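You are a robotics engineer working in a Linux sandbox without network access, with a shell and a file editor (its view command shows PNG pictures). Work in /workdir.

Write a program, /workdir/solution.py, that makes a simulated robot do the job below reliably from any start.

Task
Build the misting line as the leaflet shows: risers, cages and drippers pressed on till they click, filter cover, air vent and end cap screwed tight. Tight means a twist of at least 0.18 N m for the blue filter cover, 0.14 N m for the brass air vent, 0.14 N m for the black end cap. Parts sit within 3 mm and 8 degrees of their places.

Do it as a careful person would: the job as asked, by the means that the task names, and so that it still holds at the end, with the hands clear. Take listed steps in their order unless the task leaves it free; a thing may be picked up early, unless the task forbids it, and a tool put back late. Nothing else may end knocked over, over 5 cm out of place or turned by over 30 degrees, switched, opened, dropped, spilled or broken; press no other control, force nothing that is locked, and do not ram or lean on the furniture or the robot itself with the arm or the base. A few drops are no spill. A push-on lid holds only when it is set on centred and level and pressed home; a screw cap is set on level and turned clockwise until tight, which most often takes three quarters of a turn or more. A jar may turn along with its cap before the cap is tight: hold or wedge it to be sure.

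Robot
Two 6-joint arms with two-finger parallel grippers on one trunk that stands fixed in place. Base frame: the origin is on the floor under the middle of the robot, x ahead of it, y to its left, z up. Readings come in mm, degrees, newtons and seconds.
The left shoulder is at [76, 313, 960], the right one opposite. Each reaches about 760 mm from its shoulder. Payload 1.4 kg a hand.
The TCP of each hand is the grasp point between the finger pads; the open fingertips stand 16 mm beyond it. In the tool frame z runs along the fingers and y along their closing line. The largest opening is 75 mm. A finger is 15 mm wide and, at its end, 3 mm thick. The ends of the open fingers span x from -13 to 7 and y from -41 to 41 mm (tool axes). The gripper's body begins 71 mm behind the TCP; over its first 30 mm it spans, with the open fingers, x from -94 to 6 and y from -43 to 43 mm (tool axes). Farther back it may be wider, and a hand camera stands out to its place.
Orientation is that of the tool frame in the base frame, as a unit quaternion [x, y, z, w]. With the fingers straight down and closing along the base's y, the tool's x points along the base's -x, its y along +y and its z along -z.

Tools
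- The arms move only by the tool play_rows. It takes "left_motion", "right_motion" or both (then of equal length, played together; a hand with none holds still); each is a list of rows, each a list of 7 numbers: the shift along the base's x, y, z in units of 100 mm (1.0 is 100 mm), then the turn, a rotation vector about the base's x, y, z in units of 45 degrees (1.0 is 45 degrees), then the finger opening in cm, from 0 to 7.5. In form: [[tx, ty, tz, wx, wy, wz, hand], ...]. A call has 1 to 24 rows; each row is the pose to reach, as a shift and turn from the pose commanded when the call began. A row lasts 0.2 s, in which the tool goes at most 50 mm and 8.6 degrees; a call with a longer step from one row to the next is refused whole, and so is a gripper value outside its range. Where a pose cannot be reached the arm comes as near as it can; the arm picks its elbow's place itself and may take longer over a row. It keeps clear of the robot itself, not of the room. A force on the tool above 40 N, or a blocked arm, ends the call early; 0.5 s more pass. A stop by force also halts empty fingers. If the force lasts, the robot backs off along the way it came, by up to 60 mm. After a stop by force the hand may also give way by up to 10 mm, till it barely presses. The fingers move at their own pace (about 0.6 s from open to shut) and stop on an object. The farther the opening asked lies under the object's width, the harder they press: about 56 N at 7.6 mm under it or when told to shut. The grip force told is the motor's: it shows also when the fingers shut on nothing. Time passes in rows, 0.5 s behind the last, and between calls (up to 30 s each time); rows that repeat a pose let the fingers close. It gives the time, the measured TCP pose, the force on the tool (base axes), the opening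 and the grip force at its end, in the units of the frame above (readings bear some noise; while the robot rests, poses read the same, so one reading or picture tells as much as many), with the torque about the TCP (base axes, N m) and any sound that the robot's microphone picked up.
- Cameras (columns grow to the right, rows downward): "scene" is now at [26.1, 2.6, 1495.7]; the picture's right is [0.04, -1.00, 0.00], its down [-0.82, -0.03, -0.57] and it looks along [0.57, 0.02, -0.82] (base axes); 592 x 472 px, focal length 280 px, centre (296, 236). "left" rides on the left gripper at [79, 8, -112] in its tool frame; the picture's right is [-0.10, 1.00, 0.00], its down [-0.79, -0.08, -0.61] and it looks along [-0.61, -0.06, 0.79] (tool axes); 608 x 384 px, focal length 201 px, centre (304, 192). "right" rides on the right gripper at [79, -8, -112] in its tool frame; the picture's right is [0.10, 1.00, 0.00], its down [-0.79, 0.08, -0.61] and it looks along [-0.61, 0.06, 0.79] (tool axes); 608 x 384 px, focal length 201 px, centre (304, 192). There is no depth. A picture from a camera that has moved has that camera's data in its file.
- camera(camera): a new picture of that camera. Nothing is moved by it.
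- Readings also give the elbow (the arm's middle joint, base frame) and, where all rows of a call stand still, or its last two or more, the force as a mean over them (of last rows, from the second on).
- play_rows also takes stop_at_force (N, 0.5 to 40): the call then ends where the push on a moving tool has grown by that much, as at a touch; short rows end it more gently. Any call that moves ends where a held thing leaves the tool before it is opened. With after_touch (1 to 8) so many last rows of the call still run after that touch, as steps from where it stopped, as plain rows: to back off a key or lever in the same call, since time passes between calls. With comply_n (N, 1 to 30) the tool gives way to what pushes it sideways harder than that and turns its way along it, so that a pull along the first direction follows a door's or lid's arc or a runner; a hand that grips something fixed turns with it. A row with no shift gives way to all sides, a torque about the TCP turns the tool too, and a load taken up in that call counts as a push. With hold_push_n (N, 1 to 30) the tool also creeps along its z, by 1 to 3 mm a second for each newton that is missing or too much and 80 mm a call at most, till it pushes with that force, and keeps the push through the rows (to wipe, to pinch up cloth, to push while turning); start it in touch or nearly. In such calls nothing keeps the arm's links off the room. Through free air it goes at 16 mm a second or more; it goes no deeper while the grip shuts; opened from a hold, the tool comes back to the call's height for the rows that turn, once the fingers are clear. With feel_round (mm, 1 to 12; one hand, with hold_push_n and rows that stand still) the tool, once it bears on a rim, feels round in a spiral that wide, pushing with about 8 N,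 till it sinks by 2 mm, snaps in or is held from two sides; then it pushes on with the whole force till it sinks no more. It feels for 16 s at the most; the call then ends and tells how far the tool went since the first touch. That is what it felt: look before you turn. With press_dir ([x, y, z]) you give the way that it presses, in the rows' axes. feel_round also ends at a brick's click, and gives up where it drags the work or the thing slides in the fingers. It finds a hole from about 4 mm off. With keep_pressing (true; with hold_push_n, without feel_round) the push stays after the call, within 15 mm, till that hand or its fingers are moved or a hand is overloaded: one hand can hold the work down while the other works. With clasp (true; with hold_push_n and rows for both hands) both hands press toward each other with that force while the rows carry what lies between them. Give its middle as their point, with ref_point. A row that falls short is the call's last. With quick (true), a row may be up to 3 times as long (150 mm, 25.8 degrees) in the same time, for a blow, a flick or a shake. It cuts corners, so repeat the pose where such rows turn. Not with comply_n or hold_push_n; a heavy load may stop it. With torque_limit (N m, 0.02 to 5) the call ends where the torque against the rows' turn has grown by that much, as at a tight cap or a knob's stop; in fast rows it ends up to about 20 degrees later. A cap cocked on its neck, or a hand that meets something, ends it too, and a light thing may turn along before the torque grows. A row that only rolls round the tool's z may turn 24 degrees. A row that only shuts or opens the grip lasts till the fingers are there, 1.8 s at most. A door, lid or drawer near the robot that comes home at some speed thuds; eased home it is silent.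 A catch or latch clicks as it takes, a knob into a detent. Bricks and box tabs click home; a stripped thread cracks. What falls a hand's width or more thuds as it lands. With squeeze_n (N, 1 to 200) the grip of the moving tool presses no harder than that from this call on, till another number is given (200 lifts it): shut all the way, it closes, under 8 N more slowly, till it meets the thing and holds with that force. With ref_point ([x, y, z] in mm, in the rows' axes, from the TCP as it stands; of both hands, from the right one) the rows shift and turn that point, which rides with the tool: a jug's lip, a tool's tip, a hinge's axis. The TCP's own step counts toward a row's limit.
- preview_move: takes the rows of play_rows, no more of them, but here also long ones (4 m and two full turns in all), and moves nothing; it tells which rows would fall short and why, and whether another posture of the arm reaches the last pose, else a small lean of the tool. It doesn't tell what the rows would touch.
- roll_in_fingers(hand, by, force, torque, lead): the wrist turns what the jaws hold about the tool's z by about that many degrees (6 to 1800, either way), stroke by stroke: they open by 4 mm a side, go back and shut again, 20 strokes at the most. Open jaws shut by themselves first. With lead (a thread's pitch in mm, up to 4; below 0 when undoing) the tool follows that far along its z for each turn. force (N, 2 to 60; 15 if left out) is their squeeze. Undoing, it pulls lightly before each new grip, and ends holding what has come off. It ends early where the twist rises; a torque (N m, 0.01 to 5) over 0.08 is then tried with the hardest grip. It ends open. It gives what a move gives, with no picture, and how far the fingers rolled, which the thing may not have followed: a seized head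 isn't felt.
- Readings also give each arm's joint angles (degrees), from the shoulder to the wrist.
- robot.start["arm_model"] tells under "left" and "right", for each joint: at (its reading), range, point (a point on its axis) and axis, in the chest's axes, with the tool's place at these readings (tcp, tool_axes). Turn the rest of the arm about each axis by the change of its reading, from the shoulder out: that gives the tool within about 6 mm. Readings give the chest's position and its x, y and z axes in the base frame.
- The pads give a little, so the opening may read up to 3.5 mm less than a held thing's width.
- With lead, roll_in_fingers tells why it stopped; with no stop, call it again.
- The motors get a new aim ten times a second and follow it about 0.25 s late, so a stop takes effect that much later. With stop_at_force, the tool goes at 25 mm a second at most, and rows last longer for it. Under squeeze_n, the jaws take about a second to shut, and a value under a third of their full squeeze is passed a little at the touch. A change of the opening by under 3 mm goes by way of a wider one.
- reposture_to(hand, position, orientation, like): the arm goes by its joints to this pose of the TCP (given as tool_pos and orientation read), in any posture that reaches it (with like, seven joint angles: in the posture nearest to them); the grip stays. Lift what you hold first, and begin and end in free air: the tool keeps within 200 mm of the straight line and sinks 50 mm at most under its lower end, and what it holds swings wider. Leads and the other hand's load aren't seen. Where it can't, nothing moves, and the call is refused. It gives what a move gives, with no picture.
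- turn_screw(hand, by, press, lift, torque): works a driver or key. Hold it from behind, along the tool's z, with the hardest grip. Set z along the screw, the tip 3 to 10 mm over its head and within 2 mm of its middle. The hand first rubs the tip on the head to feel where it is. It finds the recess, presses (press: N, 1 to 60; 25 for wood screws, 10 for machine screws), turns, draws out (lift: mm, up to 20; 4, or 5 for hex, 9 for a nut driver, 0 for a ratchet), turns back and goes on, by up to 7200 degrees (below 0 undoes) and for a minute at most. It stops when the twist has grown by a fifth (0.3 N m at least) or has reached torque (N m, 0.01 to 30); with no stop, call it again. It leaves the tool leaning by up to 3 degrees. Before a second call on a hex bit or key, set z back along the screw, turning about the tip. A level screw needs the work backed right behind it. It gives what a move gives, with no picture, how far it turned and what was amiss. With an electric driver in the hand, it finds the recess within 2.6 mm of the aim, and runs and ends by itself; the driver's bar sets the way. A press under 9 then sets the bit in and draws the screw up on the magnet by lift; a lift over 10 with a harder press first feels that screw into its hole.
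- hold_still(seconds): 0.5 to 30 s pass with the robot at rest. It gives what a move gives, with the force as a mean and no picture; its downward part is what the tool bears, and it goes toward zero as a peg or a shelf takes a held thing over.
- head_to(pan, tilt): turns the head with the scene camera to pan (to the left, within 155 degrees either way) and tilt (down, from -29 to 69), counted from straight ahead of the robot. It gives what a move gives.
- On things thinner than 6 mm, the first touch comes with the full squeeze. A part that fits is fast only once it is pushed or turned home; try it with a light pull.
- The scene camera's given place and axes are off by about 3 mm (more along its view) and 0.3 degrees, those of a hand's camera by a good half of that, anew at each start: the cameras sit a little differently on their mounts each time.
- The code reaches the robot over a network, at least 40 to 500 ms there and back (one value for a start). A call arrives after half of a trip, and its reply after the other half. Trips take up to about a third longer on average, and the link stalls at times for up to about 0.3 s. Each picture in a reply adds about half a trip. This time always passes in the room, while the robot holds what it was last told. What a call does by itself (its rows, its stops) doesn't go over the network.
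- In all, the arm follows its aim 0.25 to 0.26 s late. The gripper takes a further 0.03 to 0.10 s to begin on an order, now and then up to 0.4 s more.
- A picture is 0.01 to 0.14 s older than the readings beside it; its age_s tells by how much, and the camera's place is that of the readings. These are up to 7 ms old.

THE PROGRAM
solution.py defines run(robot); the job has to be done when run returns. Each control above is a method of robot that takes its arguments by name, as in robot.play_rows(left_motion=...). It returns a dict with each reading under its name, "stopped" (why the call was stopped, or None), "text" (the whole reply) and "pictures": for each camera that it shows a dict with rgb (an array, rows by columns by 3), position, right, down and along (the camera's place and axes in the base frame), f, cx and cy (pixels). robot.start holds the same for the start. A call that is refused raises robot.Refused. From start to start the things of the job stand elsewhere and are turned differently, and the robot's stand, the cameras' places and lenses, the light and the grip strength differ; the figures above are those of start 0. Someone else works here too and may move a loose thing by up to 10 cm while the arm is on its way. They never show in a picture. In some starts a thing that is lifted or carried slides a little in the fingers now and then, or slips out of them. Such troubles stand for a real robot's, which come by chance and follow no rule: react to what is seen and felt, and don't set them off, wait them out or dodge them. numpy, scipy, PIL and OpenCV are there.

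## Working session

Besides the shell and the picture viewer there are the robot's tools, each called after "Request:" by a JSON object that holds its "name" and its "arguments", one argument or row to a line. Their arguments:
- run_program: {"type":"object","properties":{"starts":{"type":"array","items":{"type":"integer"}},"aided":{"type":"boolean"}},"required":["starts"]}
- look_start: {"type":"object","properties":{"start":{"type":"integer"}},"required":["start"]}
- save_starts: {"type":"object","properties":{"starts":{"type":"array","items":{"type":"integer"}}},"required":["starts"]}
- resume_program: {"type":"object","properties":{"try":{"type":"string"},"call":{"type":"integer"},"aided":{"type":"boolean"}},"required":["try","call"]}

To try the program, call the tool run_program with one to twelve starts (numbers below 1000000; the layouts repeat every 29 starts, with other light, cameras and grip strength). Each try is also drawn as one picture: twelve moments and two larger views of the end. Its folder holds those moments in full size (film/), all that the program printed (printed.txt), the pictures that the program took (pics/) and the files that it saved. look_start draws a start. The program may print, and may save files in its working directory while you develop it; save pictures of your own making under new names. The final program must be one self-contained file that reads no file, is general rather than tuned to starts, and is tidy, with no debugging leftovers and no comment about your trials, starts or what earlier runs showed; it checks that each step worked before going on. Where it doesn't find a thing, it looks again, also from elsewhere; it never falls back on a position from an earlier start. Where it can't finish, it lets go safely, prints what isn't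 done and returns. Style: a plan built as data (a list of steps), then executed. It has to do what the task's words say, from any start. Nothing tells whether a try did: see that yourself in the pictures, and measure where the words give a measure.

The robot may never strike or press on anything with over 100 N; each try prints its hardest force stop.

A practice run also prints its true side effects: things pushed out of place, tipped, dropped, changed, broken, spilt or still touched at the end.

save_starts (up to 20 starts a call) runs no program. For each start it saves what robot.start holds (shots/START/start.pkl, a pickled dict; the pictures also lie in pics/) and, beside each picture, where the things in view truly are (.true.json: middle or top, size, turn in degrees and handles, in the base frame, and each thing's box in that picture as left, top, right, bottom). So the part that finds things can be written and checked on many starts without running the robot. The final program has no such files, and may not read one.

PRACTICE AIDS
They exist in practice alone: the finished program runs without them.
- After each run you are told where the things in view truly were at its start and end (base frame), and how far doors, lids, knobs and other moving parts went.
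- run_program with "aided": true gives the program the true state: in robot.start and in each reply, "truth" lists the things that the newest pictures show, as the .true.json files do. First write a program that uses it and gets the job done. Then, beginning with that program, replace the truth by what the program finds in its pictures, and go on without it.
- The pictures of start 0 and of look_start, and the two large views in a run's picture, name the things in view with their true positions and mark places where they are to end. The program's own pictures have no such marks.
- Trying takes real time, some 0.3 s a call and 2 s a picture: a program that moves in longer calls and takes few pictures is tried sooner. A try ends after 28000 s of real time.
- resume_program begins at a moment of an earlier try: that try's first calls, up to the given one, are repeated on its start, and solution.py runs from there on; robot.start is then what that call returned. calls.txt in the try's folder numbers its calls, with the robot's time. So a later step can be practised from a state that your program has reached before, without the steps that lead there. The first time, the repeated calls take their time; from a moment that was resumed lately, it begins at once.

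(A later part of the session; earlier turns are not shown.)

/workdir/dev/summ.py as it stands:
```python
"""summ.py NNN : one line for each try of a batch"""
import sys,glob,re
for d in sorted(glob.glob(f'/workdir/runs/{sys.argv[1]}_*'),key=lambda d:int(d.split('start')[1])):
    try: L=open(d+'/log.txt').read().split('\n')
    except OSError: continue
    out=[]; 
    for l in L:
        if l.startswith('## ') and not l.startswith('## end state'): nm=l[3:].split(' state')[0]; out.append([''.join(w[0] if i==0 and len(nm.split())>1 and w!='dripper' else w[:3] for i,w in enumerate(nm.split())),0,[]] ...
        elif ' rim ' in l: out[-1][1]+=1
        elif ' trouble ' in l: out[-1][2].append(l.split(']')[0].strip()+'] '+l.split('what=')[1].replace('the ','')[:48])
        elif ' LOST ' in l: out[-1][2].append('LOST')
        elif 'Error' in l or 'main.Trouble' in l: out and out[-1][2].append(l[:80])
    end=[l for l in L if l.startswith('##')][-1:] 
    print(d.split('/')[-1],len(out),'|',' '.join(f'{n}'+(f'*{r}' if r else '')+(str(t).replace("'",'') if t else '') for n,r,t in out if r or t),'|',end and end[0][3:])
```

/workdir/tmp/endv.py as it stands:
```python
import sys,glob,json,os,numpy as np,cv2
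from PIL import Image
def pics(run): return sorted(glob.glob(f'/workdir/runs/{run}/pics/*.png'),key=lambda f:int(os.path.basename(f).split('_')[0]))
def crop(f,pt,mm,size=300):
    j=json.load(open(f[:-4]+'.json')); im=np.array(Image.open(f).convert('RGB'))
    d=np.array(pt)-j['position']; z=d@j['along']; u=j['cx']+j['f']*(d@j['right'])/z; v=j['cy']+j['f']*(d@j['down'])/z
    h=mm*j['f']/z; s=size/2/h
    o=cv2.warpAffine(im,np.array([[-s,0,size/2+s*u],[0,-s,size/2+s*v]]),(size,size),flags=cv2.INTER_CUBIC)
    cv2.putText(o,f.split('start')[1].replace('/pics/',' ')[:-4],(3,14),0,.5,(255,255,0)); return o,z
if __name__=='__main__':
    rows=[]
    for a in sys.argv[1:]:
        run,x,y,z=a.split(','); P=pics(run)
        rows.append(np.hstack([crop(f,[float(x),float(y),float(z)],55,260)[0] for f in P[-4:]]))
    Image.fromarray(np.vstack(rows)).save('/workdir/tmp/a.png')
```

Request:
{"name": "run_program", "arguments": {
  "starts": [4004,4021,4022,4024,4025,4026,4018,4019,4006,4016,4013,4011]
}}

```text
start 4004: the program ran to its end; ended at 2305 s after 1210 calls; force stops 0; side effects: none; picture: runs/047_start4004/film.png
truly, at the start (base frame, mm): orange nozzle middle [502.0, -115.0, 768.0], turned -66.0 degrees; white spinner middle [416.0, 104.0, 745.0], turned -100.0 degrees; orange nozzle middle [520.0, -154.0, 768.0], turned -66.0 degrees; white spinner middle [417.0, 42.0, 745.0], turned -87.0 degrees; orange nozzle middle [537.0, -194.0, 768.0], turned -66.0 degrees; white spinner middle [482.0, -48.0, 745.0], turned -115.0 degrees; filter screen middle [552.0, 381.0, 775.0], turned -98.0 degrees; rubber seal middle [458.0, 277.0, 758.0], turned -130.0 degrees; green riser middle [507.0, 98.0, 790.0], turned -78.0 degrees;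 grey cage middle [400.0, -185.0, 761.0], turned -94.0 degrees; yellow riser middle [488.0, 185.0, 790.0], turned -78.0 degrees; grey cage middle [573.0, -298.0, 761.0], turned -58.0 degrees; blue riser middle [497.0, 142.0, 790.0], turned -78.0 degrees; grey cage middle [780.0, -279.0, 761.0], turned -100.0 degrees; red dripper middle [517.0, 54.0, 764.0], turned -78.0 degrees; red dripper middle [526.0, 10.0, 764.0], turned -78.0 degrees
truly, at the end (base frame, mm): white spinner middle [626.0, 100.0, 892.0], turned -69.0 degrees; orange nozzle middle [625.0, -21.0, 881.0], turned -47.0 degrees; white spinner middle [625.0, -21.0, 892.0], turned -119.0 degrees; rubber seal middle [625.0, 230.0, 797.0], turned -133.0 degrees; green riser middle [625.0, 100.0, 833.0], turned -74.0 degrees; grey cage middle [625.0, -20.0, 888.0], turned 48.0 degrees; yellow riser middle [625.0, 40.0, 833.0], turned -88.0 degrees; grey cage middle [625.0, 100.0, 888.0], turned -22.0 degrees; blue riser middle [625.0, -20.0, 833.0], turned -97.0 degrees; grey cage middle [625.0, 40.0, 888.0], turned -69.0 degrees; red dripper middle [625.0, -115.0, 807.0], turned -111.0 degrees; red dripper middle [625.0, -73.0, 807.0], turned -88.0 degrees; blue filter cover middle [625.0, 230.0, 839.0], turned -79.0 degrees; brass air vent middle [625.0, 158.0, 814.0], turned -68.0 degrees; black end cap middle [625.0, -170.0, 801.0], turned -124.0 degrees; clear cloche middle [433.0, 575.0, 780.0], turned -90.0 degrees
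end cap: the end cap isn't where it was
green cage: the left arm was stopped: stopped in row 2 (left hand): the held thing left the tool; the commanded pose is now the measured one
blue cage: the left arm was stopped: stopped in row 7 (left hand): the arm was blocked; the commanded pose is now the measured one
blue cage: the left arm was stopped: stopped in row 5 (left hand): the arm was blocked; the commanded pose is now the measured one

start 4021: the program ran to its end; ended at 1960 s after 1015 calls; force stops 0; side effects: none; picture: runs/047_start4021/film.png
truly, at the start (base frame, mm): orange nozzle middle [493.0, -86.0, 768.0], turned -70.0 degrees; white spinner middle [434.0, 90.0, 745.0], turned -119.0 degrees; orange nozzle middle [508.0, -126.0, 768.0], turned -70.0 degrees; white spinner middle [456.0, -21.0, 745.0], turned -77.0 degrees; orange nozzle middle [522.0, -167.0, 768.0], turned -70.0 degrees; white spinner middle [399.0, 32.0, 745.0], turned -64.0 degrees; filter screen middle [433.0, 324.0, 775.0], turned -71.0 degrees; rubber seal middle [529.0, 280.0, 758.0], turned -77.0 degrees; green riser middle [509.0, 97.0, 790.0], turned -93.0 degrees; grey cage middle [533.0, -287.0, 761.0], turned -111.0 degrees; yellow riser middle [514.0, 187.0, 790.0], turned -93.0 degrees; grey cage middle [717.0, -302.0, 761.0], turned -83.0 degrees; blue riser middle [512.0, 142.0, 790.0], turned -93.0 degrees; grey cage middle [618.0, -262.0, 761.0], turned -123.0 degrees; red dripper middle [507.0, 52.0, 764.0], turned -93.0 degrees; red dripper middle [504.0, 7.0, 764.0], turned -93.0 degrees
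truly, at the end (base frame, mm): orange nozzle middle [626.0, 40.0, 881.0], turned -54.0 degrees; white spinner middle [626.0, 40.0, 892.0], turned -115.0 degrees; orange nozzle middle [626.0, 100.0, 881.0], turned -46.0 degrees; orange nozzle middle [625.0, -20.0, 881.0], turned -58.0 degrees; white spinner middle [626.0, 100.0, 892.0], turned -34.0 degrees; rubber seal middle [624.0, 230.0, 797.0], turned -83.0 degrees; green riser middle [625.0, 100.0, 833.0], turned -90.0 degrees; grey cage middle [625.0, 100.0, 888.0], turned -76.0 degrees; yellow riser middle [625.0, 40.0, 833.0], turned -104.0 degrees; grey cage middle [625.0, 40.0, 888.0], turned -50.0 degrees; blue riser middle [625.0, -20.0, 833.0], turned -111.0 degrees; grey cage middle [625.0, -20.0, 888.0], turned -99.0 degrees; red dripper middle [625.0, -115.0, 807.0], turned -120.0 degrees; red dripper middle [625.0, -73.0, 807.0], turned -106.0 degrees; blue filter cover middle [625.0, 230.0, 839.0], turned -140.0 degrees; brass air vent middle [625.0, 158.0, 814.0], turned -81.0 degrees
green spinner: the spinner isn't where it was
green spinner: the spinner isn't where it was

start 4022: the program ran to its end; ended at 2257 s after 1244 calls; force stops 0; side effects: none; picture: runs/047_start4022/film.png
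truly, at the start (base frame, mm): orange nozzle middle [512.0, -107.0, 768.0], turned -97.0 degrees; white spinner middle [553.0, -8.0, 745.0], turned -72.0 degrees; orange nozzle middle [507.0, -149.0, 768.0], turned -97.0 degrees; white spinner middle [383.0, 79.0, 745.0], turned -84.0 degrees; orange nozzle middle [502.0, -192.0, 768.0], turned -97.0 degrees; white spinner middle [410.0, -88.0, 745.0], turned -116.0 degrees; filter screen middle [493.0, 331.0, 775.0], turned -77.0 degrees; rubber seal middle [467.0, 255.0, 758.0], turned -107.0 degrees; green riser middle [495.0, 79.0, 790.0], turned -95.0 degrees; grey cage middle [435.0, -249.0, 761.0], turned -120.0 degrees; yellow riser middle [503.0, 168.0, 790.0], turned -95.0 degrees; grey cage middle [595.0, -238.0, 761.0], turned -97.0 degrees; blue riser middle [499.0, 124.0, 790.0], turned -95.0 degrees; grey cage middle [662.0, -239.0, 761.0], turned -88.0 degrees; red dripper middle [491.0, 34.0, 764.0], turned -95.0 degrees; red dripper middle [487.0, -11.0, 764.0], turned -95.0 degrees
truly, at the end (base frame, mm): orange nozzle middle [625.0, 100.0, 881.0], turned -76.0 degrees; white spinner middle [626.0, 40.0, 892.0], turned -66.0 degrees; orange nozzle middle [626.0, 40.0, 881.0], turned -80.0 degrees; white spinner middle [626.0, -20.0, 892.0], turned -107.0 degrees; orange nozzle middle [626.0, -20.0, 881.0], turned -81.0 degrees; white spinner middle [626.0, 100.0, 892.0], turned -88.0 degrees; rubber seal middle [625.0, 230.0, 797.0], turned -108.0 degrees; green riser middle [625.0, 100.0, 833.0], turned -89.0 degrees; grey cage middle [625.0, 100.0, 888.0], turned -84.0 degrees; yellow riser middle [625.0, 40.0, 833.0], turned -104.0 degrees; grey cage middle [625.0, -20.0, 888.0],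 turned -76.0 degrees; blue riser middle [625.0, -20.0, 833.0], turned -113.0 degrees; grey cage middle [625.0, 40.0, 888.0], turned -39.0 degrees; red dripper middle [625.0, -115.0, 807.0], turned -121.0 degrees; red dripper middle [625.0, -73.0, 807.0], turned -106.0 degrees; blue filter cover middle [625.0, 230.0, 839.0], turned -133.0 degrees
blue spinner: the spinner isn't where it was
yellow cage: the cage doesn't go in

start 4024: the program ran to its end; ended at 1837 s after 991 calls; force stops 0; side effects: none; picture: runs/047_start4024/film.png
truly, at the start (base frame, mm): orange nozzle middle [493.0, -92.0, 768.0], turned -75.0 degrees; white spinner middle [378.0, 102.0, 745.0], turned -91.0 degrees; orange nozzle middle [504.0, -134.0, 768.0], turned -75.0 degrees; white spinner middle [447.0, 140.0, 745.0], turned -82.0 degrees; orange nozzle middle [515.0, -175.0, 768.0], turned -75.0 degrees; white spinner middle [381.0, -19.0, 745.0], turned -81.0 degrees; filter screen middle [413.0, 229.0, 775.0], turned -88.0 degrees; rubber seal middle [504.0, 272.0, 758.0], turned -111.0 degrees; green riser middle [507.0, 70.0, 790.0], turned -87.0 degrees; grey cage middle [421.0, -190.0, 761.0], turned -97.0 degrees; yellow riser middle [502.0, 160.0, 790.0], turned -87.0 degrees; grey cage middle [540.0, -303.0, 761.0], turned -124.0 degrees; blue riser middle [505.0, 115.0, 790.0], turned -87.0 degrees; grey cage middle [734.0, -295.0, 761.0], turned -92.0 degrees; red dripper middle [509.0, 26.0, 764.0], turned -87.0 degrees; red dripper middle [512.0, -19.0, 764.0], turned -87.0 degrees
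truly, at the end (base frame, mm): orange nozzle middle [626.0, 40.0, 881.0], turned -57.0 degrees; white spinner middle [626.0, 40.0, 892.0], turned -83.0 degrees; orange nozzle middle [625.0, 100.0, 881.0], turned -52.0 degrees; white spinner middle [626.0, -21.0, 892.0], turned -106.0 degrees; orange nozzle middle [626.0, -20.0, 881.0], turned -66.0 degrees; white spinner middle [626.0, 101.0, 892.0], turned -56.0 degrees; rubber seal middle [625.0, 230.0, 797.0], turned -115.0 degrees; green riser middle [625.0, 100.0, 833.0], turned -81.0 degrees; grey cage middle [625.0, 100.0, 888.0], turned -62.0 degrees; yellow riser middle [625.0, 40.0, 833.0], turned -95.0 degrees; grey cage middle [625.0, 40.0, 888.0], turned -93.0 degrees; blue riser middle [625.0, -20.0, 833.0], turned -105.0 degrees; grey cage middle [625.0, -20.0, 888.0], turned -65.0 degrees; red dripper middle [625.0, -115.0, 807.0], turned -110.0 degrees; red dripper middle [625.0, -73.0, 807.0], turned -98.0 degrees; blue filter cover middle [625.0, 230.0, 839.0], turned -72.0 degrees

start 4025: the program ran to its end; ended at 1925 s after 1005 calls; force stops 0; side effects: none; picture: runs/047_start4025/film.png
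truly, at the start (base frame, mm): orange nozzle middle [517.0, -62.0, 768.0], turned -105.0 degrees; white spinner middle [444.0, 110.0, 745.0], turned -106.0 degrees; orange nozzle middle [506.0, -104.0, 768.0], turned -105.0 degrees; white spinner middle [425.0, 48.0, 745.0], turned -89.0 degrees; orange nozzle middle [495.0, -145.0, 768.0], turned -105.0 degrees; white spinner middle [442.0, -24.0, 745.0], turned -89.0 degrees; filter screen middle [555.0, 304.0, 775.0], turned -104.0 degrees; rubber seal middle [413.0, 195.0, 758.0], turned -123.0 degrees; green riser middle [536.0, 97.0, 790.0], turned -96.0 degrees; grey cage middle [477.0, -299.0, 761.0], turned -65.0 degrees; yellow riser middle [546.0, 186.0, 790.0], turned -96.0 degrees; grey cage middle [710.0, -289.0, 761.0], turned -54.0 degrees; blue riser middle [541.0, 141.0, 790.0], turned -96.0 degrees; grey cage middle [641.0, -280.0, 761.0], turned -57.0 degrees; red dripper middle [532.0, 52.0, 764.0], turned -96.0 degrees; red dripper middle [527.0, 7.0, 764.0], turned -96.0 degrees
truly, at the end (base frame, mm): orange nozzle middle [626.0, -20.0, 881.0], turned -105.0 degrees; orange nozzle middle [625.0, 40.0, 881.0], turned -87.0 degrees; white spinner middle [626.0, 40.0, 892.0], turned -78.0 degrees; orange nozzle middle [625.0, 100.0, 881.0], turned -78.0 degrees; white spinner middle [626.0, 101.0, 892.0], turned -66.0 degrees; rubber seal middle [625.0, 230.0, 797.0], turned -114.0 degrees; green riser middle [625.0, 100.0, 833.0], turned -94.0 degrees; grey cage middle [625.0, 100.0, 888.0], turned -29.0 degrees; yellow riser middle [625.0, 40.0, 833.0], turned -107.0 degrees; grey cage middle [625.0, 40.0, 888.0], turned -25.0 degrees; blue riser middle [625.0, -20.0, 833.0], turned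 -112.0 degrees; grey cage middle [625.0, -20.0, 888.0], turned -33.0 degrees; red dripper middle [625.0, -115.0, 807.0], turned -122.0 degrees; red dripper middle [625.0, -73.0, 807.0], turned -107.0 degrees; blue filter cover middle [625.0, 230.0, 839.0], turned -98.0 degrees; brass air vent middle [625.0, 158.0, 814.0], turned -66.0 degrees

start 4026: the program ran to its end; ended at 2135 s after 1078 calls; force stops 0; side effects: none; picture: runs/047_start4026/film.png
truly, at the start (base frame, mm): orange nozzle middle [519.0, -89.0, 768.0], turned -102.0 degrees; white spinner middle [392.0, 44.0, 745.0], turned -99.0 degrees; orange nozzle middle [510.0, -132.0, 768.0], turned -102.0 degrees; white spinner middle [383.0, 89.0, 745.0], turned -78.0 degrees; orange nozzle middle [501.0, -174.0, 768.0], turned -102.0 degrees; white spinner middle [554.0, 47.0, 745.0], turned -68.0 degrees; filter screen middle [574.0, 309.0, 775.0], turned -118.0 degrees; rubber seal middle [505.0, 249.0, 758.0], turned -108.0 degrees; green riser middle [500.0, 75.0, 790.0], turned -89.0 degrees; grey cage middle [471.0, -240.0, 761.0], turned -94.0 degrees; yellow riser middle [498.0, 165.0, 790.0], turned -89.0 degrees; grey cage middle [540.0, -240.0, 761.0], turned -123.0 degrees; blue riser middle [499.0, 120.0, 790.0], turned -89.0 degrees; grey cage middle [675.0, -285.0, 761.0], turned -105.0 degrees; red dripper middle [502.0, 30.0, 764.0], turned -89.0 degrees; red dripper middle [503.0, -15.0, 764.0], turned -89.0 degrees
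truly, at the end (base frame, mm): orange nozzle middle [625.0, -20.0, 881.0], turned -91.0 degrees; white spinner middle [626.0, 99.0, 892.0], turned -81.0 degrees; orange nozzle middle [626.0, 99.0, 881.0], turned -74.0 degrees; white spinner middle [624.0, -20.0, 892.0], turned -73.0 degrees; orange nozzle middle [626.0, 40.0, 881.0], turned -80.0 degrees; white spinner middle [626.0, 40.0, 892.0], turned -78.0 degrees; rubber seal middle [624.0, 229.0, 797.0], turned -108.0 degrees; green riser middle [625.0, 100.0, 833.0], turned -83.0 degrees; grey cage middle [625.0, 100.0, 888.0], turned -60.0 degrees; yellow riser middle [625.0, 40.0, 833.0], turned -98.0 degrees; grey cage middle [625.0, 40.0, 888.0], turned -98.0 degrees; blue riser middle [625.0, -20.0, 833.0], turned -96.0 degrees; grey cage middle [625.0, -20.0, 888.0], turned -79.0 degrees; red dripper middle [625.0, -115.0, 807.0], turned -120.0 degrees; red dripper middle [625.0, -73.0, 807.0], turned -100.0 degrees; blue filter cover middle [625.0, 230.0, 839.0], turned -105.0 degrees
blue spinner: the spinner isn't where it was

start 4018: the program ran to its end; ended at 1943 s after 1044 calls; force stops 0; side effects: none; picture: runs/047_start4018/film.png
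truly, at the start (base frame, mm): orange nozzle middle [526.0, -102.0, 768.0], turned -88.0 degrees; white spinner middle [391.0, 30.0, 745.0], turned -75.0 degrees; orange nozzle middle [528.0, -145.0, 768.0], turned -88.0 degrees; white spinner middle [410.0, 87.0, 745.0], turned -64.0 degrees; orange nozzle middle [530.0, -188.0, 768.0], turned -88.0 degrees; white spinner middle [456.0, 44.0, 745.0], turned -77.0 degrees; filter screen middle [506.0, 335.0, 775.0], turned -80.0 degrees; rubber seal middle [543.0, 249.0, 758.0], turned -92.0 degrees; green riser middle [527.0, 88.0, 790.0], turned -96.0 degrees; grey cage middle [478.0, -248.0, 761.0], turned -117.0 degrees; yellow riser middle [536.0, 178.0, 790.0], turned -96.0 degrees; grey cage middle [535.0, -283.0, 761.0], turned -87.0 degrees; blue riser middle [532.0, 133.0, 790.0], turned -96.0 degrees; grey cage middle [690.0, -219.0, 761.0], turned -68.0 degrees; red dripper middle [523.0, 43.0, 764.0], turned -96.0 degrees; red dripper middle [518.0, -2.0, 764.0], turned -96.0 degrees
truly, at the end (base frame, mm): orange nozzle middle [625.0, 100.0, 881.0], turned -67.0 degrees; white spinner middle [625.0, 101.0, 892.0], turned -56.0 degrees; orange nozzle middle [625.0, 40.0, 881.0], turned -69.0 degrees; white spinner middle [625.0, 40.0, 892.0], turned -58.0 degrees; orange nozzle middle [626.0, -20.0, 881.0], turned -72.0 degrees; white spinner middle [626.0, -20.0, 892.0], turned -90.0 degrees; rubber seal middle [625.0, 230.0, 797.0], turned -38.0 degrees; green riser middle [625.0, 100.0, 833.0], turned -92.0 degrees; grey cage middle [625.0, 100.0, 888.0], turned -84.0 degrees; yellow riser middle [625.0, 40.0, 833.0], turned -106.0 degrees; grey cage middle [625.0, 40.0, 888.0], turned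 -58.0 degrees; blue riser middle [625.0, -20.0, 833.0], turned -112.0 degrees; grey cage middle [625.0, -20.0, 888.0], turned -74.0 degrees; red dripper middle [625.0, -115.0, 807.0], turned -120.0 degrees; red dripper middle [625.0, -73.0, 807.0], turned -106.0 degrees; blue filter cover middle [625.0, 230.0, 839.0], turned -124.0 degrees

start 4019: the program ran to its end; ended at 2263 s after 1098 calls; force stops 0; side effects: none; picture: runs/047_start4019/film.png
truly, at the start (base frame, mm): orange nozzle middle [500.0, -108.0, 768.0], turned -87.0 degrees; white spinner middle [394.0, 100.0, 745.0], turned -93.0 degrees; orange nozzle middle [502.0, -151.0, 768.0], turned -87.0 degrees; white spinner middle [426.0, 23.0, 745.0], turned -72.0 degrees; orange nozzle middle [505.0, -194.0, 768.0], turned -87.0 degrees; white spinner middle [403.0, -69.0, 745.0], turned -72.0 degrees; filter screen middle [604.0, 378.0, 775.0], turned -72.0 degrees; rubber seal middle [464.0, 287.0, 758.0], turned -96.0 degrees; green riser middle [523.0, 86.0, 790.0], turned -99.0 degrees; grey cage middle [415.0, -195.0, 761.0], turned -96.0 degrees; yellow riser middle [538.0, 174.0, 790.0], turned -99.0 degrees; grey cage middle [550.0, -268.0, 761.0], turned -116.0 degrees; blue riser middle [530.0, 130.0, 790.0], turned -99.0 degrees; grey cage middle [676.0, -283.0, 761.0], turned -96.0 degrees; red dripper middle [516.0, 41.0, 764.0], turned -99.0 degrees; red dripper middle [509.0, -3.0, 764.0], turned -99.0 degrees
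truly, at the end (base frame, mm): orange nozzle middle [626.0, 99.0, 881.0], turned -63.0 degrees; white spinner middle [626.0, 40.0, 892.0], turned -88.0 degrees; orange nozzle middle [626.0, 40.0, 881.0], turned -64.0 degrees; white spinner middle [626.0, -21.0, 892.0], turned -86.0 degrees; orange nozzle middle [625.0, -21.0, 881.0], turned -75.0 degrees; white spinner middle [625.0, 99.0, 892.0], turned -45.0 degrees; rubber seal middle [625.0, 230.0, 797.0], turned -102.0 degrees; green riser middle [625.0, 100.0, 833.0], turned -95.0 degrees; grey cage middle [625.0, 100.0, 888.0], turned -60.0 degrees; yellow riser middle [625.0, 40.0, 833.0], turned -109.0 degrees; grey cage middle [625.0, 40.0, 888.0], turned -90.0 degrees; blue riser middle [625.0, -20.0, 833.0], turned -115.0 degrees; grey cage middle [625.0, -20.0, 888.0], turned -72.0 degrees; red dripper middle [625.0, -115.0, 807.0], turned -158.0 degrees; red dripper middle [625.0, -73.0, 807.0], turned -110.0 degrees; blue filter cover middle [625.0, 230.0, 839.0], turned -123.0 degrees

start 4006: the program ran to its end; ended at 2079 s after 1144 calls; force stops 0; side effects: none; picture: runs/047_start4006/film.png
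truly, at the start (base frame, mm): orange nozzle middle [509.0, -102.0, 768.0], turned -98.0 degrees; white spinner middle [450.0, 137.0, 745.0], turned -96.0 degrees; orange nozzle middle [503.0, -145.0, 768.0], turned -98.0 degrees; white spinner middle [439.0, 43.0, 745.0], turned -66.0 degrees; orange nozzle middle [496.0, -188.0, 768.0], turned -98.0 degrees; white spinner middle [450.0, -17.0, 745.0], turned -79.0 degrees; filter screen middle [570.0, 262.0, 775.0], turned -77.0 degrees; rubber seal middle [505.0, 277.0, 758.0], turned -95.0 degrees; green riser middle [499.0, 100.0, 790.0], turned -90.0 degrees; grey cage middle [403.0, -243.0, 761.0], turned -95.0 degrees; yellow riser middle [500.0, 190.0, 790.0], turned -90.0 degrees; grey cage middle [455.0, -270.0, 761.0], turned -130.0 degrees; blue riser middle [499.0, 145.0, 790.0], turned -90.0 degrees; red dripper middle [499.0, 55.0, 764.0], turned -90.0 degrees; red dripper middle [499.0, 10.0, 764.0], turned -90.0 degrees; blue filter cover middle [679.0, 382.0, 779.0], turned -74.0 degrees
truly, at the end (base frame, mm): orange nozzle middle [625.0, 40.0, 881.0], turned -80.0 degrees; white spinner middle [626.0, 40.0, 892.0], turned -96.0 degrees; orange nozzle middle [625.0, 100.0, 881.0], turned -73.0 degrees; white spinner middle [626.0, -20.0, 892.0], turned -82.0 degrees; orange nozzle middle [626.0, -20.0, 881.0], turned -86.0 degrees; white spinner middle [626.0, 99.0, 892.0], turned -56.0 degrees; rubber seal middle [625.0, 229.0, 797.0], turned -99.0 degrees; green riser middle [625.0, 100.0, 833.0], turned -87.0 degrees; grey cage middle [625.0, 100.0, 888.0], turned -54.0 degrees; yellow riser middle [625.0, 40.0, 833.0], turned -103.0 degrees; grey cage middle [625.0, 40.0, 888.0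], turned -103.0 degrees; blue riser middle [625.0, -20.0, 833.0], turned -109.0 degrees; grey cage middle [625.0, -20.0, 888.0], turned -51.0 degrees; red dripper middle [625.0, -115.0, 807.0], turned -124.0 degrees; red dripper middle [625.0, -73.0, 807.0], turned -103.0 degrees; blue filter cover middle [625.0, 230.0, 839.0], turned -100.0 degrees
end cap: the end cap isn't where it was
green spinner: the spinner doesn't go home
green spinner: the spinner doesn't go home

start 4016: the program ran to its end; ended at 2419 s after 1146 calls; force stops 0; side effects: none; picture: runs/047_start4016/film.png
truly, at the start (base frame, mm): orange nozzle middle [502.0, -125.0, 768.0], turned -58.0 degrees; white spinner middle [446.0, 89.0, 745.0], turned -88.0 degrees; orange nozzle middle [525.0, -161.0, 768.0], turned -58.0 degrees; white spinner middle [408.0, 37.0, 745.0], turned -121.0 degrees; orange nozzle middle [548.0, -197.0, 768.0], turned -58.0 degrees; white spinner middle [423.0, -6.0, 745.0], turned -74.0 degrees; filter screen middle [463.0, 361.0, 775.0], turned -108.0 degrees; rubber seal middle [461.0, 276.0, 758.0], turned -121.0 degrees; green riser middle [517.0, 72.0, 790.0], turned -97.0 degrees; grey cage middle [433.0, -268.0, 761.0], turned -120.0 degrees; yellow riser middle [527.0, 161.0, 790.0], turned -97.0 degrees; grey cage middle [558.0, -292.0, 761.0], turned -62.0 degrees; blue riser middle [522.0, 117.0, 790.0], turned -97.0 degrees; grey cage middle [613.0, -273.0, 761.0], turned -69.0 degrees; red dripper middle [512.0, 27.0, 764.0], turned -97.0 degrees; red dripper middle [506.0, -18.0, 764.0], turned -97.0 degrees
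truly, at the end (base frame, mm): orange nozzle middle [626.0, 100.0, 881.0], turned -31.0 degrees; white spinner middle [626.0, -20.0, 892.0], turned -107.0 degrees; orange nozzle middle [625.0, 40.0, 881.0], turned -36.0 degrees; white spinner middle [626.0, 40.0, 892.0], turned -108.0 degrees; orange nozzle middle [626.0, -20.0, 881.0], turned -36.0 degrees; white spinner middle [626.0, 100.0, 892.0], turned -54.0 degrees; rubber seal middle [625.0, 230.0, 797.0], turned -126.0 degrees; green riser middle [625.0, 100.0, 833.0], turned -91.0 degrees; grey cage middle [625.0, 100.0, 888.0], turned -81.0 degrees; yellow riser middle [625.0, 40.0, 833.0], turned -104.0 degrees; grey cage middle [625.0, 40.0, 888.0], turned -31.0 degrees; blue riser middle [625.0, -20.0, 833.0], turned -111.0 degrees; grey cage middle [625.0, -20.0, 888.0], turned -46.0 degrees; red dripper middle [625.0, -115.0, 807.0], turned -121.0 degrees; red dripper middle [625.0, -73.0, 807.0], turned -106.0 degrees; blue filter cover middle [625.0, 230.0, 839.0], turned -112.0 degrees

start 4013: the program ran to its end; ended at 2231 s after 1091 calls; force stops 0; side effects: none; picture: runs/047_start4013/film.png
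truly, at the start (base frame, mm): orange nozzle middle [488.0, -83.0, 768.0], turned -77.0 degrees; white spinner middle [393.0, 13.0, 745.0], turned -80.0 degrees; orange nozzle middle [498.0, -125.0, 768.0], turned -77.0 degrees; white spinner middle [436.0, 88.0, 745.0], turned -58.0 degrees; orange nozzle middle [508.0, -166.0, 768.0], turned -77.0 degrees; white spinner middle [428.0, -29.0, 745.0], turned -65.0 degrees; filter screen middle [533.0, 218.0, 775.0], turned -128.0 degrees; rubber seal middle [414.0, 201.0, 758.0], turned -102.0 degrees; green riser middle [522.0, 70.0, 790.0], turned -70.0 degrees; grey cage middle [497.0, -290.0, 761.0], turned -126.0 degrees; yellow riser middle [491.0, 154.0, 790.0], turned -70.0 degrees; grey cage middle [581.0, -264.0, 761.0], turned -63.0 degrees; blue riser middle [507.0, 112.0, 790.0], turned -70.0 degrees; grey cage middle [766.0, -244.0, 761.0], turned -126.0 degrees; red dripper middle [538.0, 28.0, 764.0], turned -70.0 degrees; red dripper middle [554.0, -14.0, 764.0], turned -70.0 degrees
truly, at the end (base frame, mm): orange nozzle middle [625.0, 40.0, 881.0], turned -61.0 degrees; white spinner middle [625.0, 101.0, 892.0], turned -57.0 degrees; orange nozzle middle [625.0, 100.0, 881.0], turned -54.0 degrees; orange nozzle middle [626.0, -20.0, 881.0], turned -61.0 degrees; white spinner middle [626.0, 40.0, 892.0], turned -43.0 degrees; rubber seal middle [624.0, 230.0, 797.0], turned -93.0 degrees; green riser middle [625.0, 100.0, 833.0], turned -63.0 degrees; grey cage middle [625.0, 100.0, 888.0], turned -91.0 degrees; yellow riser middle [625.0, 40.0, 833.0], turned -76.0 degrees; grey cage middle [625.0, 40.0, 888.0], turned -37.0 degrees; blue riser middle [625.0, -20.0, 833.0], turned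 -84.0 degrees; grey cage middle [625.0, -20.0, 888.0], turned -104.0 degrees; red dripper middle [625.0, -115.0, 807.0], turned -142.0 degrees; red dripper middle [625.0, -73.0, 807.0], turned -78.0 degrees; blue filter cover middle [625.0, 230.0, 839.0], turned -82.0 degrees; brass air vent middle [625.0, 158.0, 814.0], turned -69.0 degrees

start 4011: the program ran to its end; ended at 2495 s after 1165 calls; force stops 0; side effects: none; picture: runs/047_start4011/film.png
truly, at the start (base frame, mm): orange nozzle middle [515.0, -65.0, 768.0], turned -79.0 degrees; white spinner middle [381.0, 23.0, 745.0], turned -107.0 degrees; orange nozzle middle [523.0, -107.0, 768.0], turned -79.0 degrees; white spinner middle [432.0, 72.0, 745.0], turned -65.0 degrees; orange nozzle middle [532.0, -150.0, 768.0], turned -79.0 degrees; white spinner middle [385.0, -33.0, 745.0], turned -73.0 degrees; filter screen middle [432.0, 290.0, 775.0], turned -67.0 degrees; rubber seal middle [512.0, 264.0, 758.0], turned -65.0 degrees; green riser middle [503.0, 94.0, 790.0], turned -84.0 degrees; grey cage middle [540.0, -313.0, 761.0], turned -77.0 degrees; yellow riser middle [494.0, 183.0, 790.0], turned -84.0 degrees; grey cage middle [583.0, -229.0, 761.0], turned -78.0 degrees; blue riser middle [499.0, 138.0, 790.0], turned -84.0 degrees; grey cage middle [630.0, -300.0, 761.0], turned -92.0 degrees; red dripper middle [508.0, 49.0, 764.0], turned -84.0 degrees; red dripper middle [513.0, 4.0, 764.0], turned -84.0 degrees
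truly, at the end (base frame, mm): orange nozzle middle [626.0, 40.0, 881.0], turned -60.0 degrees; white spinner middle [626.0, 40.0, 892.0], turned -89.0 degrees; orange nozzle middle [626.0, 100.0, 881.0], turned -55.0 degrees; orange nozzle middle [626.0, -20.0, 881.0], turned -70.0 degrees; white spinner middle [626.0, 99.0, 892.0], turned -53.0 degrees; rubber seal middle [625.0, 230.0, 797.0], turned -61.0 degrees; green riser middle [625.0, 100.0, 833.0], turned -79.0 degrees; grey cage middle [625.0, 100.0, 888.0], turned -42.0 degrees; yellow riser middle [625.0, 40.0, 833.0], turned -95.0 degrees; grey cage middle [625.0, -20.0, 888.0], turned -59.0 degrees; blue riser middle [625.0, -20.0, 833.0], turned -103.0 degrees; grey cage middle [625.0, 40.0, 888.0], turned -60.0 degrees; red dripper middle [625.0, -115.0, 807.0], turned -116.0 degrees; red dripper middle [625.0, -73.0, 807.0], turned -96.0 degrees; blue filter cover middle [625.0, 230.0, 839.0], turned -99.0 degrees; brass air vent middle [625.0, 158.0, 814.0], turned -58.0 degrees
```

```bash
cd /workdir; cp tmp/final_v4.py solution.py; cd dev; python3 summ.py 047 | cut -c1-330; L=../runs/047_start4004/log.txt; awk '/## green cage/{p=1} p' $L | grep -v -E " held | rest | around " | cut -c1-150; python3 ../tmp/endv.py 047_start4004,625,40,880
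```

```text
047_start4004 19 | sea*2 cov*1 ecap["[233] end cap isnt where it was"] bris*1 ynoz*1 gcag*1[[914] left arm was stopped: stopped in row 2 (left han, LOST] ycag*3 bcag*3[[1061] left arm was stopped: stopped in row 7 (left han, [1081] left arm was stopped: stopped in row 5 (left han] | end state 1210 t=2305.3 real=2162 cpu=132
047_start4006 19 | sea*1 cov*1 ecap["[242] end cap isnt where it was"] dri1*2 gspi*5["[880] spinner doesnt go home", "[900] spinner doesnt go home"] gcag*2 ycag*1 | end state 1144 t=2079.3 real=1999 cpu=99
047_start4011 19 | sea*4 dri1*1 gspi*1 ycag*4 bcag*7 | end state 1165 t=2494.5 real=2226 cpu=89
047_start4013 19 | sea*3 cov*1 dri2*2 yris*1 yspi*1 ycag*5 | end state 1091 t=2230.9 real=2022 cpu=87
047_start4016 19 | sea*11 cov*1 gcag*11 ycag*1 bcag*1 | end state 1146 t=2418.7 real=2158 cpu=84
047_start4018 19 | sea*1 cov*1 gcag*1 bcag*2 | end state 1044 t=1942.6 real=1896 cpu=91
047_start4019 19 | sea*3 cov*2 gcag*2 ycag*6 bcag*2 | end state 1098 t=2263.2 real=2043 cpu=85
047_start4021 19 | sea*3 cov*3 gspi["[795] spinner isnt where it was", "[798] spinner isnt where it was"] ycag*1 bcag*1 | end state 1015 t=1960.3 real=1880 cpu=89
047_start4022 19 | sea*5 yspi*3 bspi["[887] spinner isnt where it was"] gcag*3 ycag*17["[1125] cage doesnt go in"] bcag*2 | end state 1244 t=2257.0 real=2139 cpu=113
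047_start4024 19 | sea*1 cov*3 ecap*1 yspi*3 bspi*1 gcag*1 | end state 991 t=1836.5 real=1759 cpu=84
047_start4025 19 | cov*1 gcag*1 ycag*3 bcag*7 | end state 1005 t=1924.8 real=1813 cpu=87
047_start4026 19 | sea*6 bspi["[885] spinner isnt where it was"] gcag*2 bcag*1 | end state 1078 t=2134.7 real=1964 cpu=95
## green cage state 898 t=1764.9 real=1678 cpu=78
  [898] way arm=left cost=0.13 angles=[45.0 -55.1 -19.2] sign=0.71
  [902] hover part=cage:0.67 moved=[0 0 -0]
  [910] grip width=27.90
  [914] LOST part=cage:0.68 at=[403.4 -174.0 860.6] heard=thud
  [926] examine spot=[387.4 -159.8 752.0] views=3 found=True fit=[0.69 1.9 1.1] foot=[419.8 -156.4 753.4] axis=[-0.98 -0.18 0.05]
  [932] verify scores=[0.45 0.47 0.41] foot=[419.1 -157.0 756.1] axis=[-0.99 -0.16 0.02]
  [932] way arm=right cost=0.82 angles=[61.0 0.81 35.9] sign=0.87
  [934] hover part=cage:0.73 moved=[0.03 -0.02 0.01]
  [942] grip width=27.90
  [960] rim aim=[0.71 0.39 1.5] nod=[2.3 1.4 0.32] at=[2.1 1.8 -0.55] want=[0 0] force=[0.4 0.3 2.5] elbow=60.10
  [966] in aim=[0.38 0.66 2.3] nod=[0.19 0.19 -1.2] at=[0.34 -0.45 -6.8] want=[-1.0 -0.77] force=[2.0 1.0 0.8] elbow=61.60
  [968] push n=2 at=[0.24 -0.87 -2.4] force=[-3.2 -0.6 1.8] heard=snap part=cage:0.56
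  [972] left part=cage:0.65 at=[0.18 0.08 0.24] lean=[-0.12 -0.57]
## yellow cage state 972 t=1892.9 real=1795 cpu=93
  [972] way arm=right cost=0.63 angles=[58.0 2.1 31.6] sign=0.85
  [975] hover part=cage:0.67 moved=[-0.01 -0 0]
  [987] grip width=27.90
  [1001] rim aim=[-0.12 -0.19 5.4] nod=[1.1 0.49 0.22] at=[2.8 1.0 -0.68] want=[0 0] force=[0.3 0.6 4.4] elbow=71.60
  [1007] rim aim=[0.29 -0.02 1.7] nod=[0.4 0.33 0.14] at=[0.75 0.96 -0.56] want=[-0.82 -0.33] force=[0.4 -0.4 2.6] elbow=73.00
  [1016] rim aim=[1.3 0.92 6.5] nod=[0.83 0.16 -0.16] at=[1.2 0.05 -1.2] want=[-0.31 -0.39] force=[-0.4 0.2 1.7] elbow=72.00
  [1023] in aim=[0.3 0.03 2.0] nod=[0.07 -0.7 -0.38] at=[-0.1 -0.47 -5.1] want=[-1.4 -0.92] force=[0.8 1.0 0.5] elbow=73.30
  [1025] push n=2 at=[0.9 -1.1 -2.2] force=[-0.3 -0.2 3.7] heard=snap part=cage:0.73
  [1029] left part=cage:0.62 at=[0.05 -0.31 0.04] lean=[-0.29 0.33]
## blue cage state 1029 t=1979.1 real=1874 cpu=97
  [1029] way arm=left cost=1.12 angles=[61.0 189.0 -29.3] sign=0.87
  [1033] hover part=cage:0.45 moved=[0.13 0.01 -0.31]
  [1041] grip width=28.50
  [1061] trouble step=blue cage what=the left arm was stopped: stopped in row 7 (left hand): the arm was blocked; the commanded pose is now the measur
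  [1066] unseen part=cage:0.24
  [1081] trouble step=blue cage what=the left arm was stopped: stopped in row 5 (left hand): the arm was blocked; the commanded pose is now the measur
  [1084] put back part=cage:0.28
  [1086] unseen part=cage:0.19
  [1103] examine spot=[430.4 -2.2 752.0] views=3 found=True fit=[0.61 1.8 0.84] foot=[431.3 -0.16 782.1] axis=[0.01 0.01 -1.0]
  [1110] verify scores=[0.71 0.73 0.68] foot=[431.0 -0.36 783.7] axis=[-0.01 -0.01 -1.0]
  [1110] way arm=right cost=0.91 angles=[135.0 217.0 182.0] place=[443.1 -13.1 773.2 -0.61 0.61 -0.5] sign=-0.71
  [1113] hover part=cage:0.57 moved=[0.09 -0.06 -0.37]
  [1122] grip width=27.90
  [1144] examine spot=[435.6 1.8 752.0] views=3 found=True fit=[0.67 1.8 1.1] foot=[455.3 -21.3 753.4] axis=[-0.63 0.78 0.03]
  [1151] verify scores=[0.5 0.45 0.46] foot=[454.6 -21.6 755.5] axis=[-0.62 0.78 -0.02]
  [1151] way arm=right cost=0.99 angles=[67.0 105.0 66.9] sign=0.92
  [1153] hover part=cage:0.59 moved=[-0.03 -0 0.07]
  [1165] grip width=27.90
  [1182] rim aim=[0.41 1.4 3.3] nod=[2.4 1.1 0.73] at=[3.3 0.67 -0.14] want=[0 0] force=[-0.4 1.0 1.8] elbow=71.90
  [1188] rim aim=[0.93 -0.5 3.0] nod=[0.72 -0.59 1.1] at=[0.61 0.38 0.27] want=[-1.0 -0.48] force=[-0.6 0.1 2.4] elbow=73.50
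  [1196] rim aim=[0.58 0.65 4.4] nod=[0.44 -0.13 -0.01] at=[0.26 0.63 -1.0] want=[-0.7 0.18] force=[-0.1 -0.1 1.7] elbow=72.20
  [1200] in aim=[0.45 0.29 2.0] nod=[0.38 -0.35 -0.91] at=[0.89 -2.6 -7.7] want=[-0.37 0.41] force=[-3.8 -0.2 0.6] elbow=72.60
  [1202] push n=2 at=[0.21 0.45 -1.3] force=[0.1 -0.4 2.3] heard=snap part=cage:0.68
  [1206] left part=cage:0.61 at=[0.11 -0.07 0.34] lean=[0.25 -0.47]
## end state 1210 t=2305.3 real=2162 cpu=132
```

View /workdir/tmp/a.png

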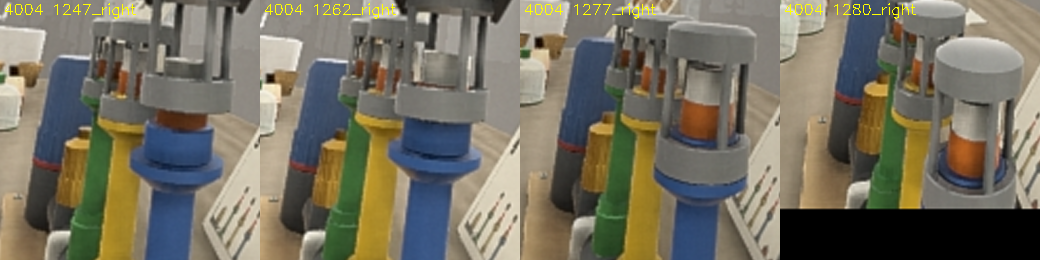

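```bash
cd /workdir && cmp solution.py tmp/final_v4.py && echo same && wc -l solution.py && ls dev/src && ls runs | tail -15
```

```text
same
2005 solution.py
1_geometry.py
2_kit.py
3_vision.py
4_world.py
4a_fallen.py
5_arm.py
6_rig.py
7_handling.py
8_job.py
045_start3030
045_start3034
046_start3018
047_start4004
047_start4006
047_start4011
047_start4013
047_start4016
047_start4018
047_start4019
047_start4021
047_start4022
047_start4024
047_start4025
047_start4026
```

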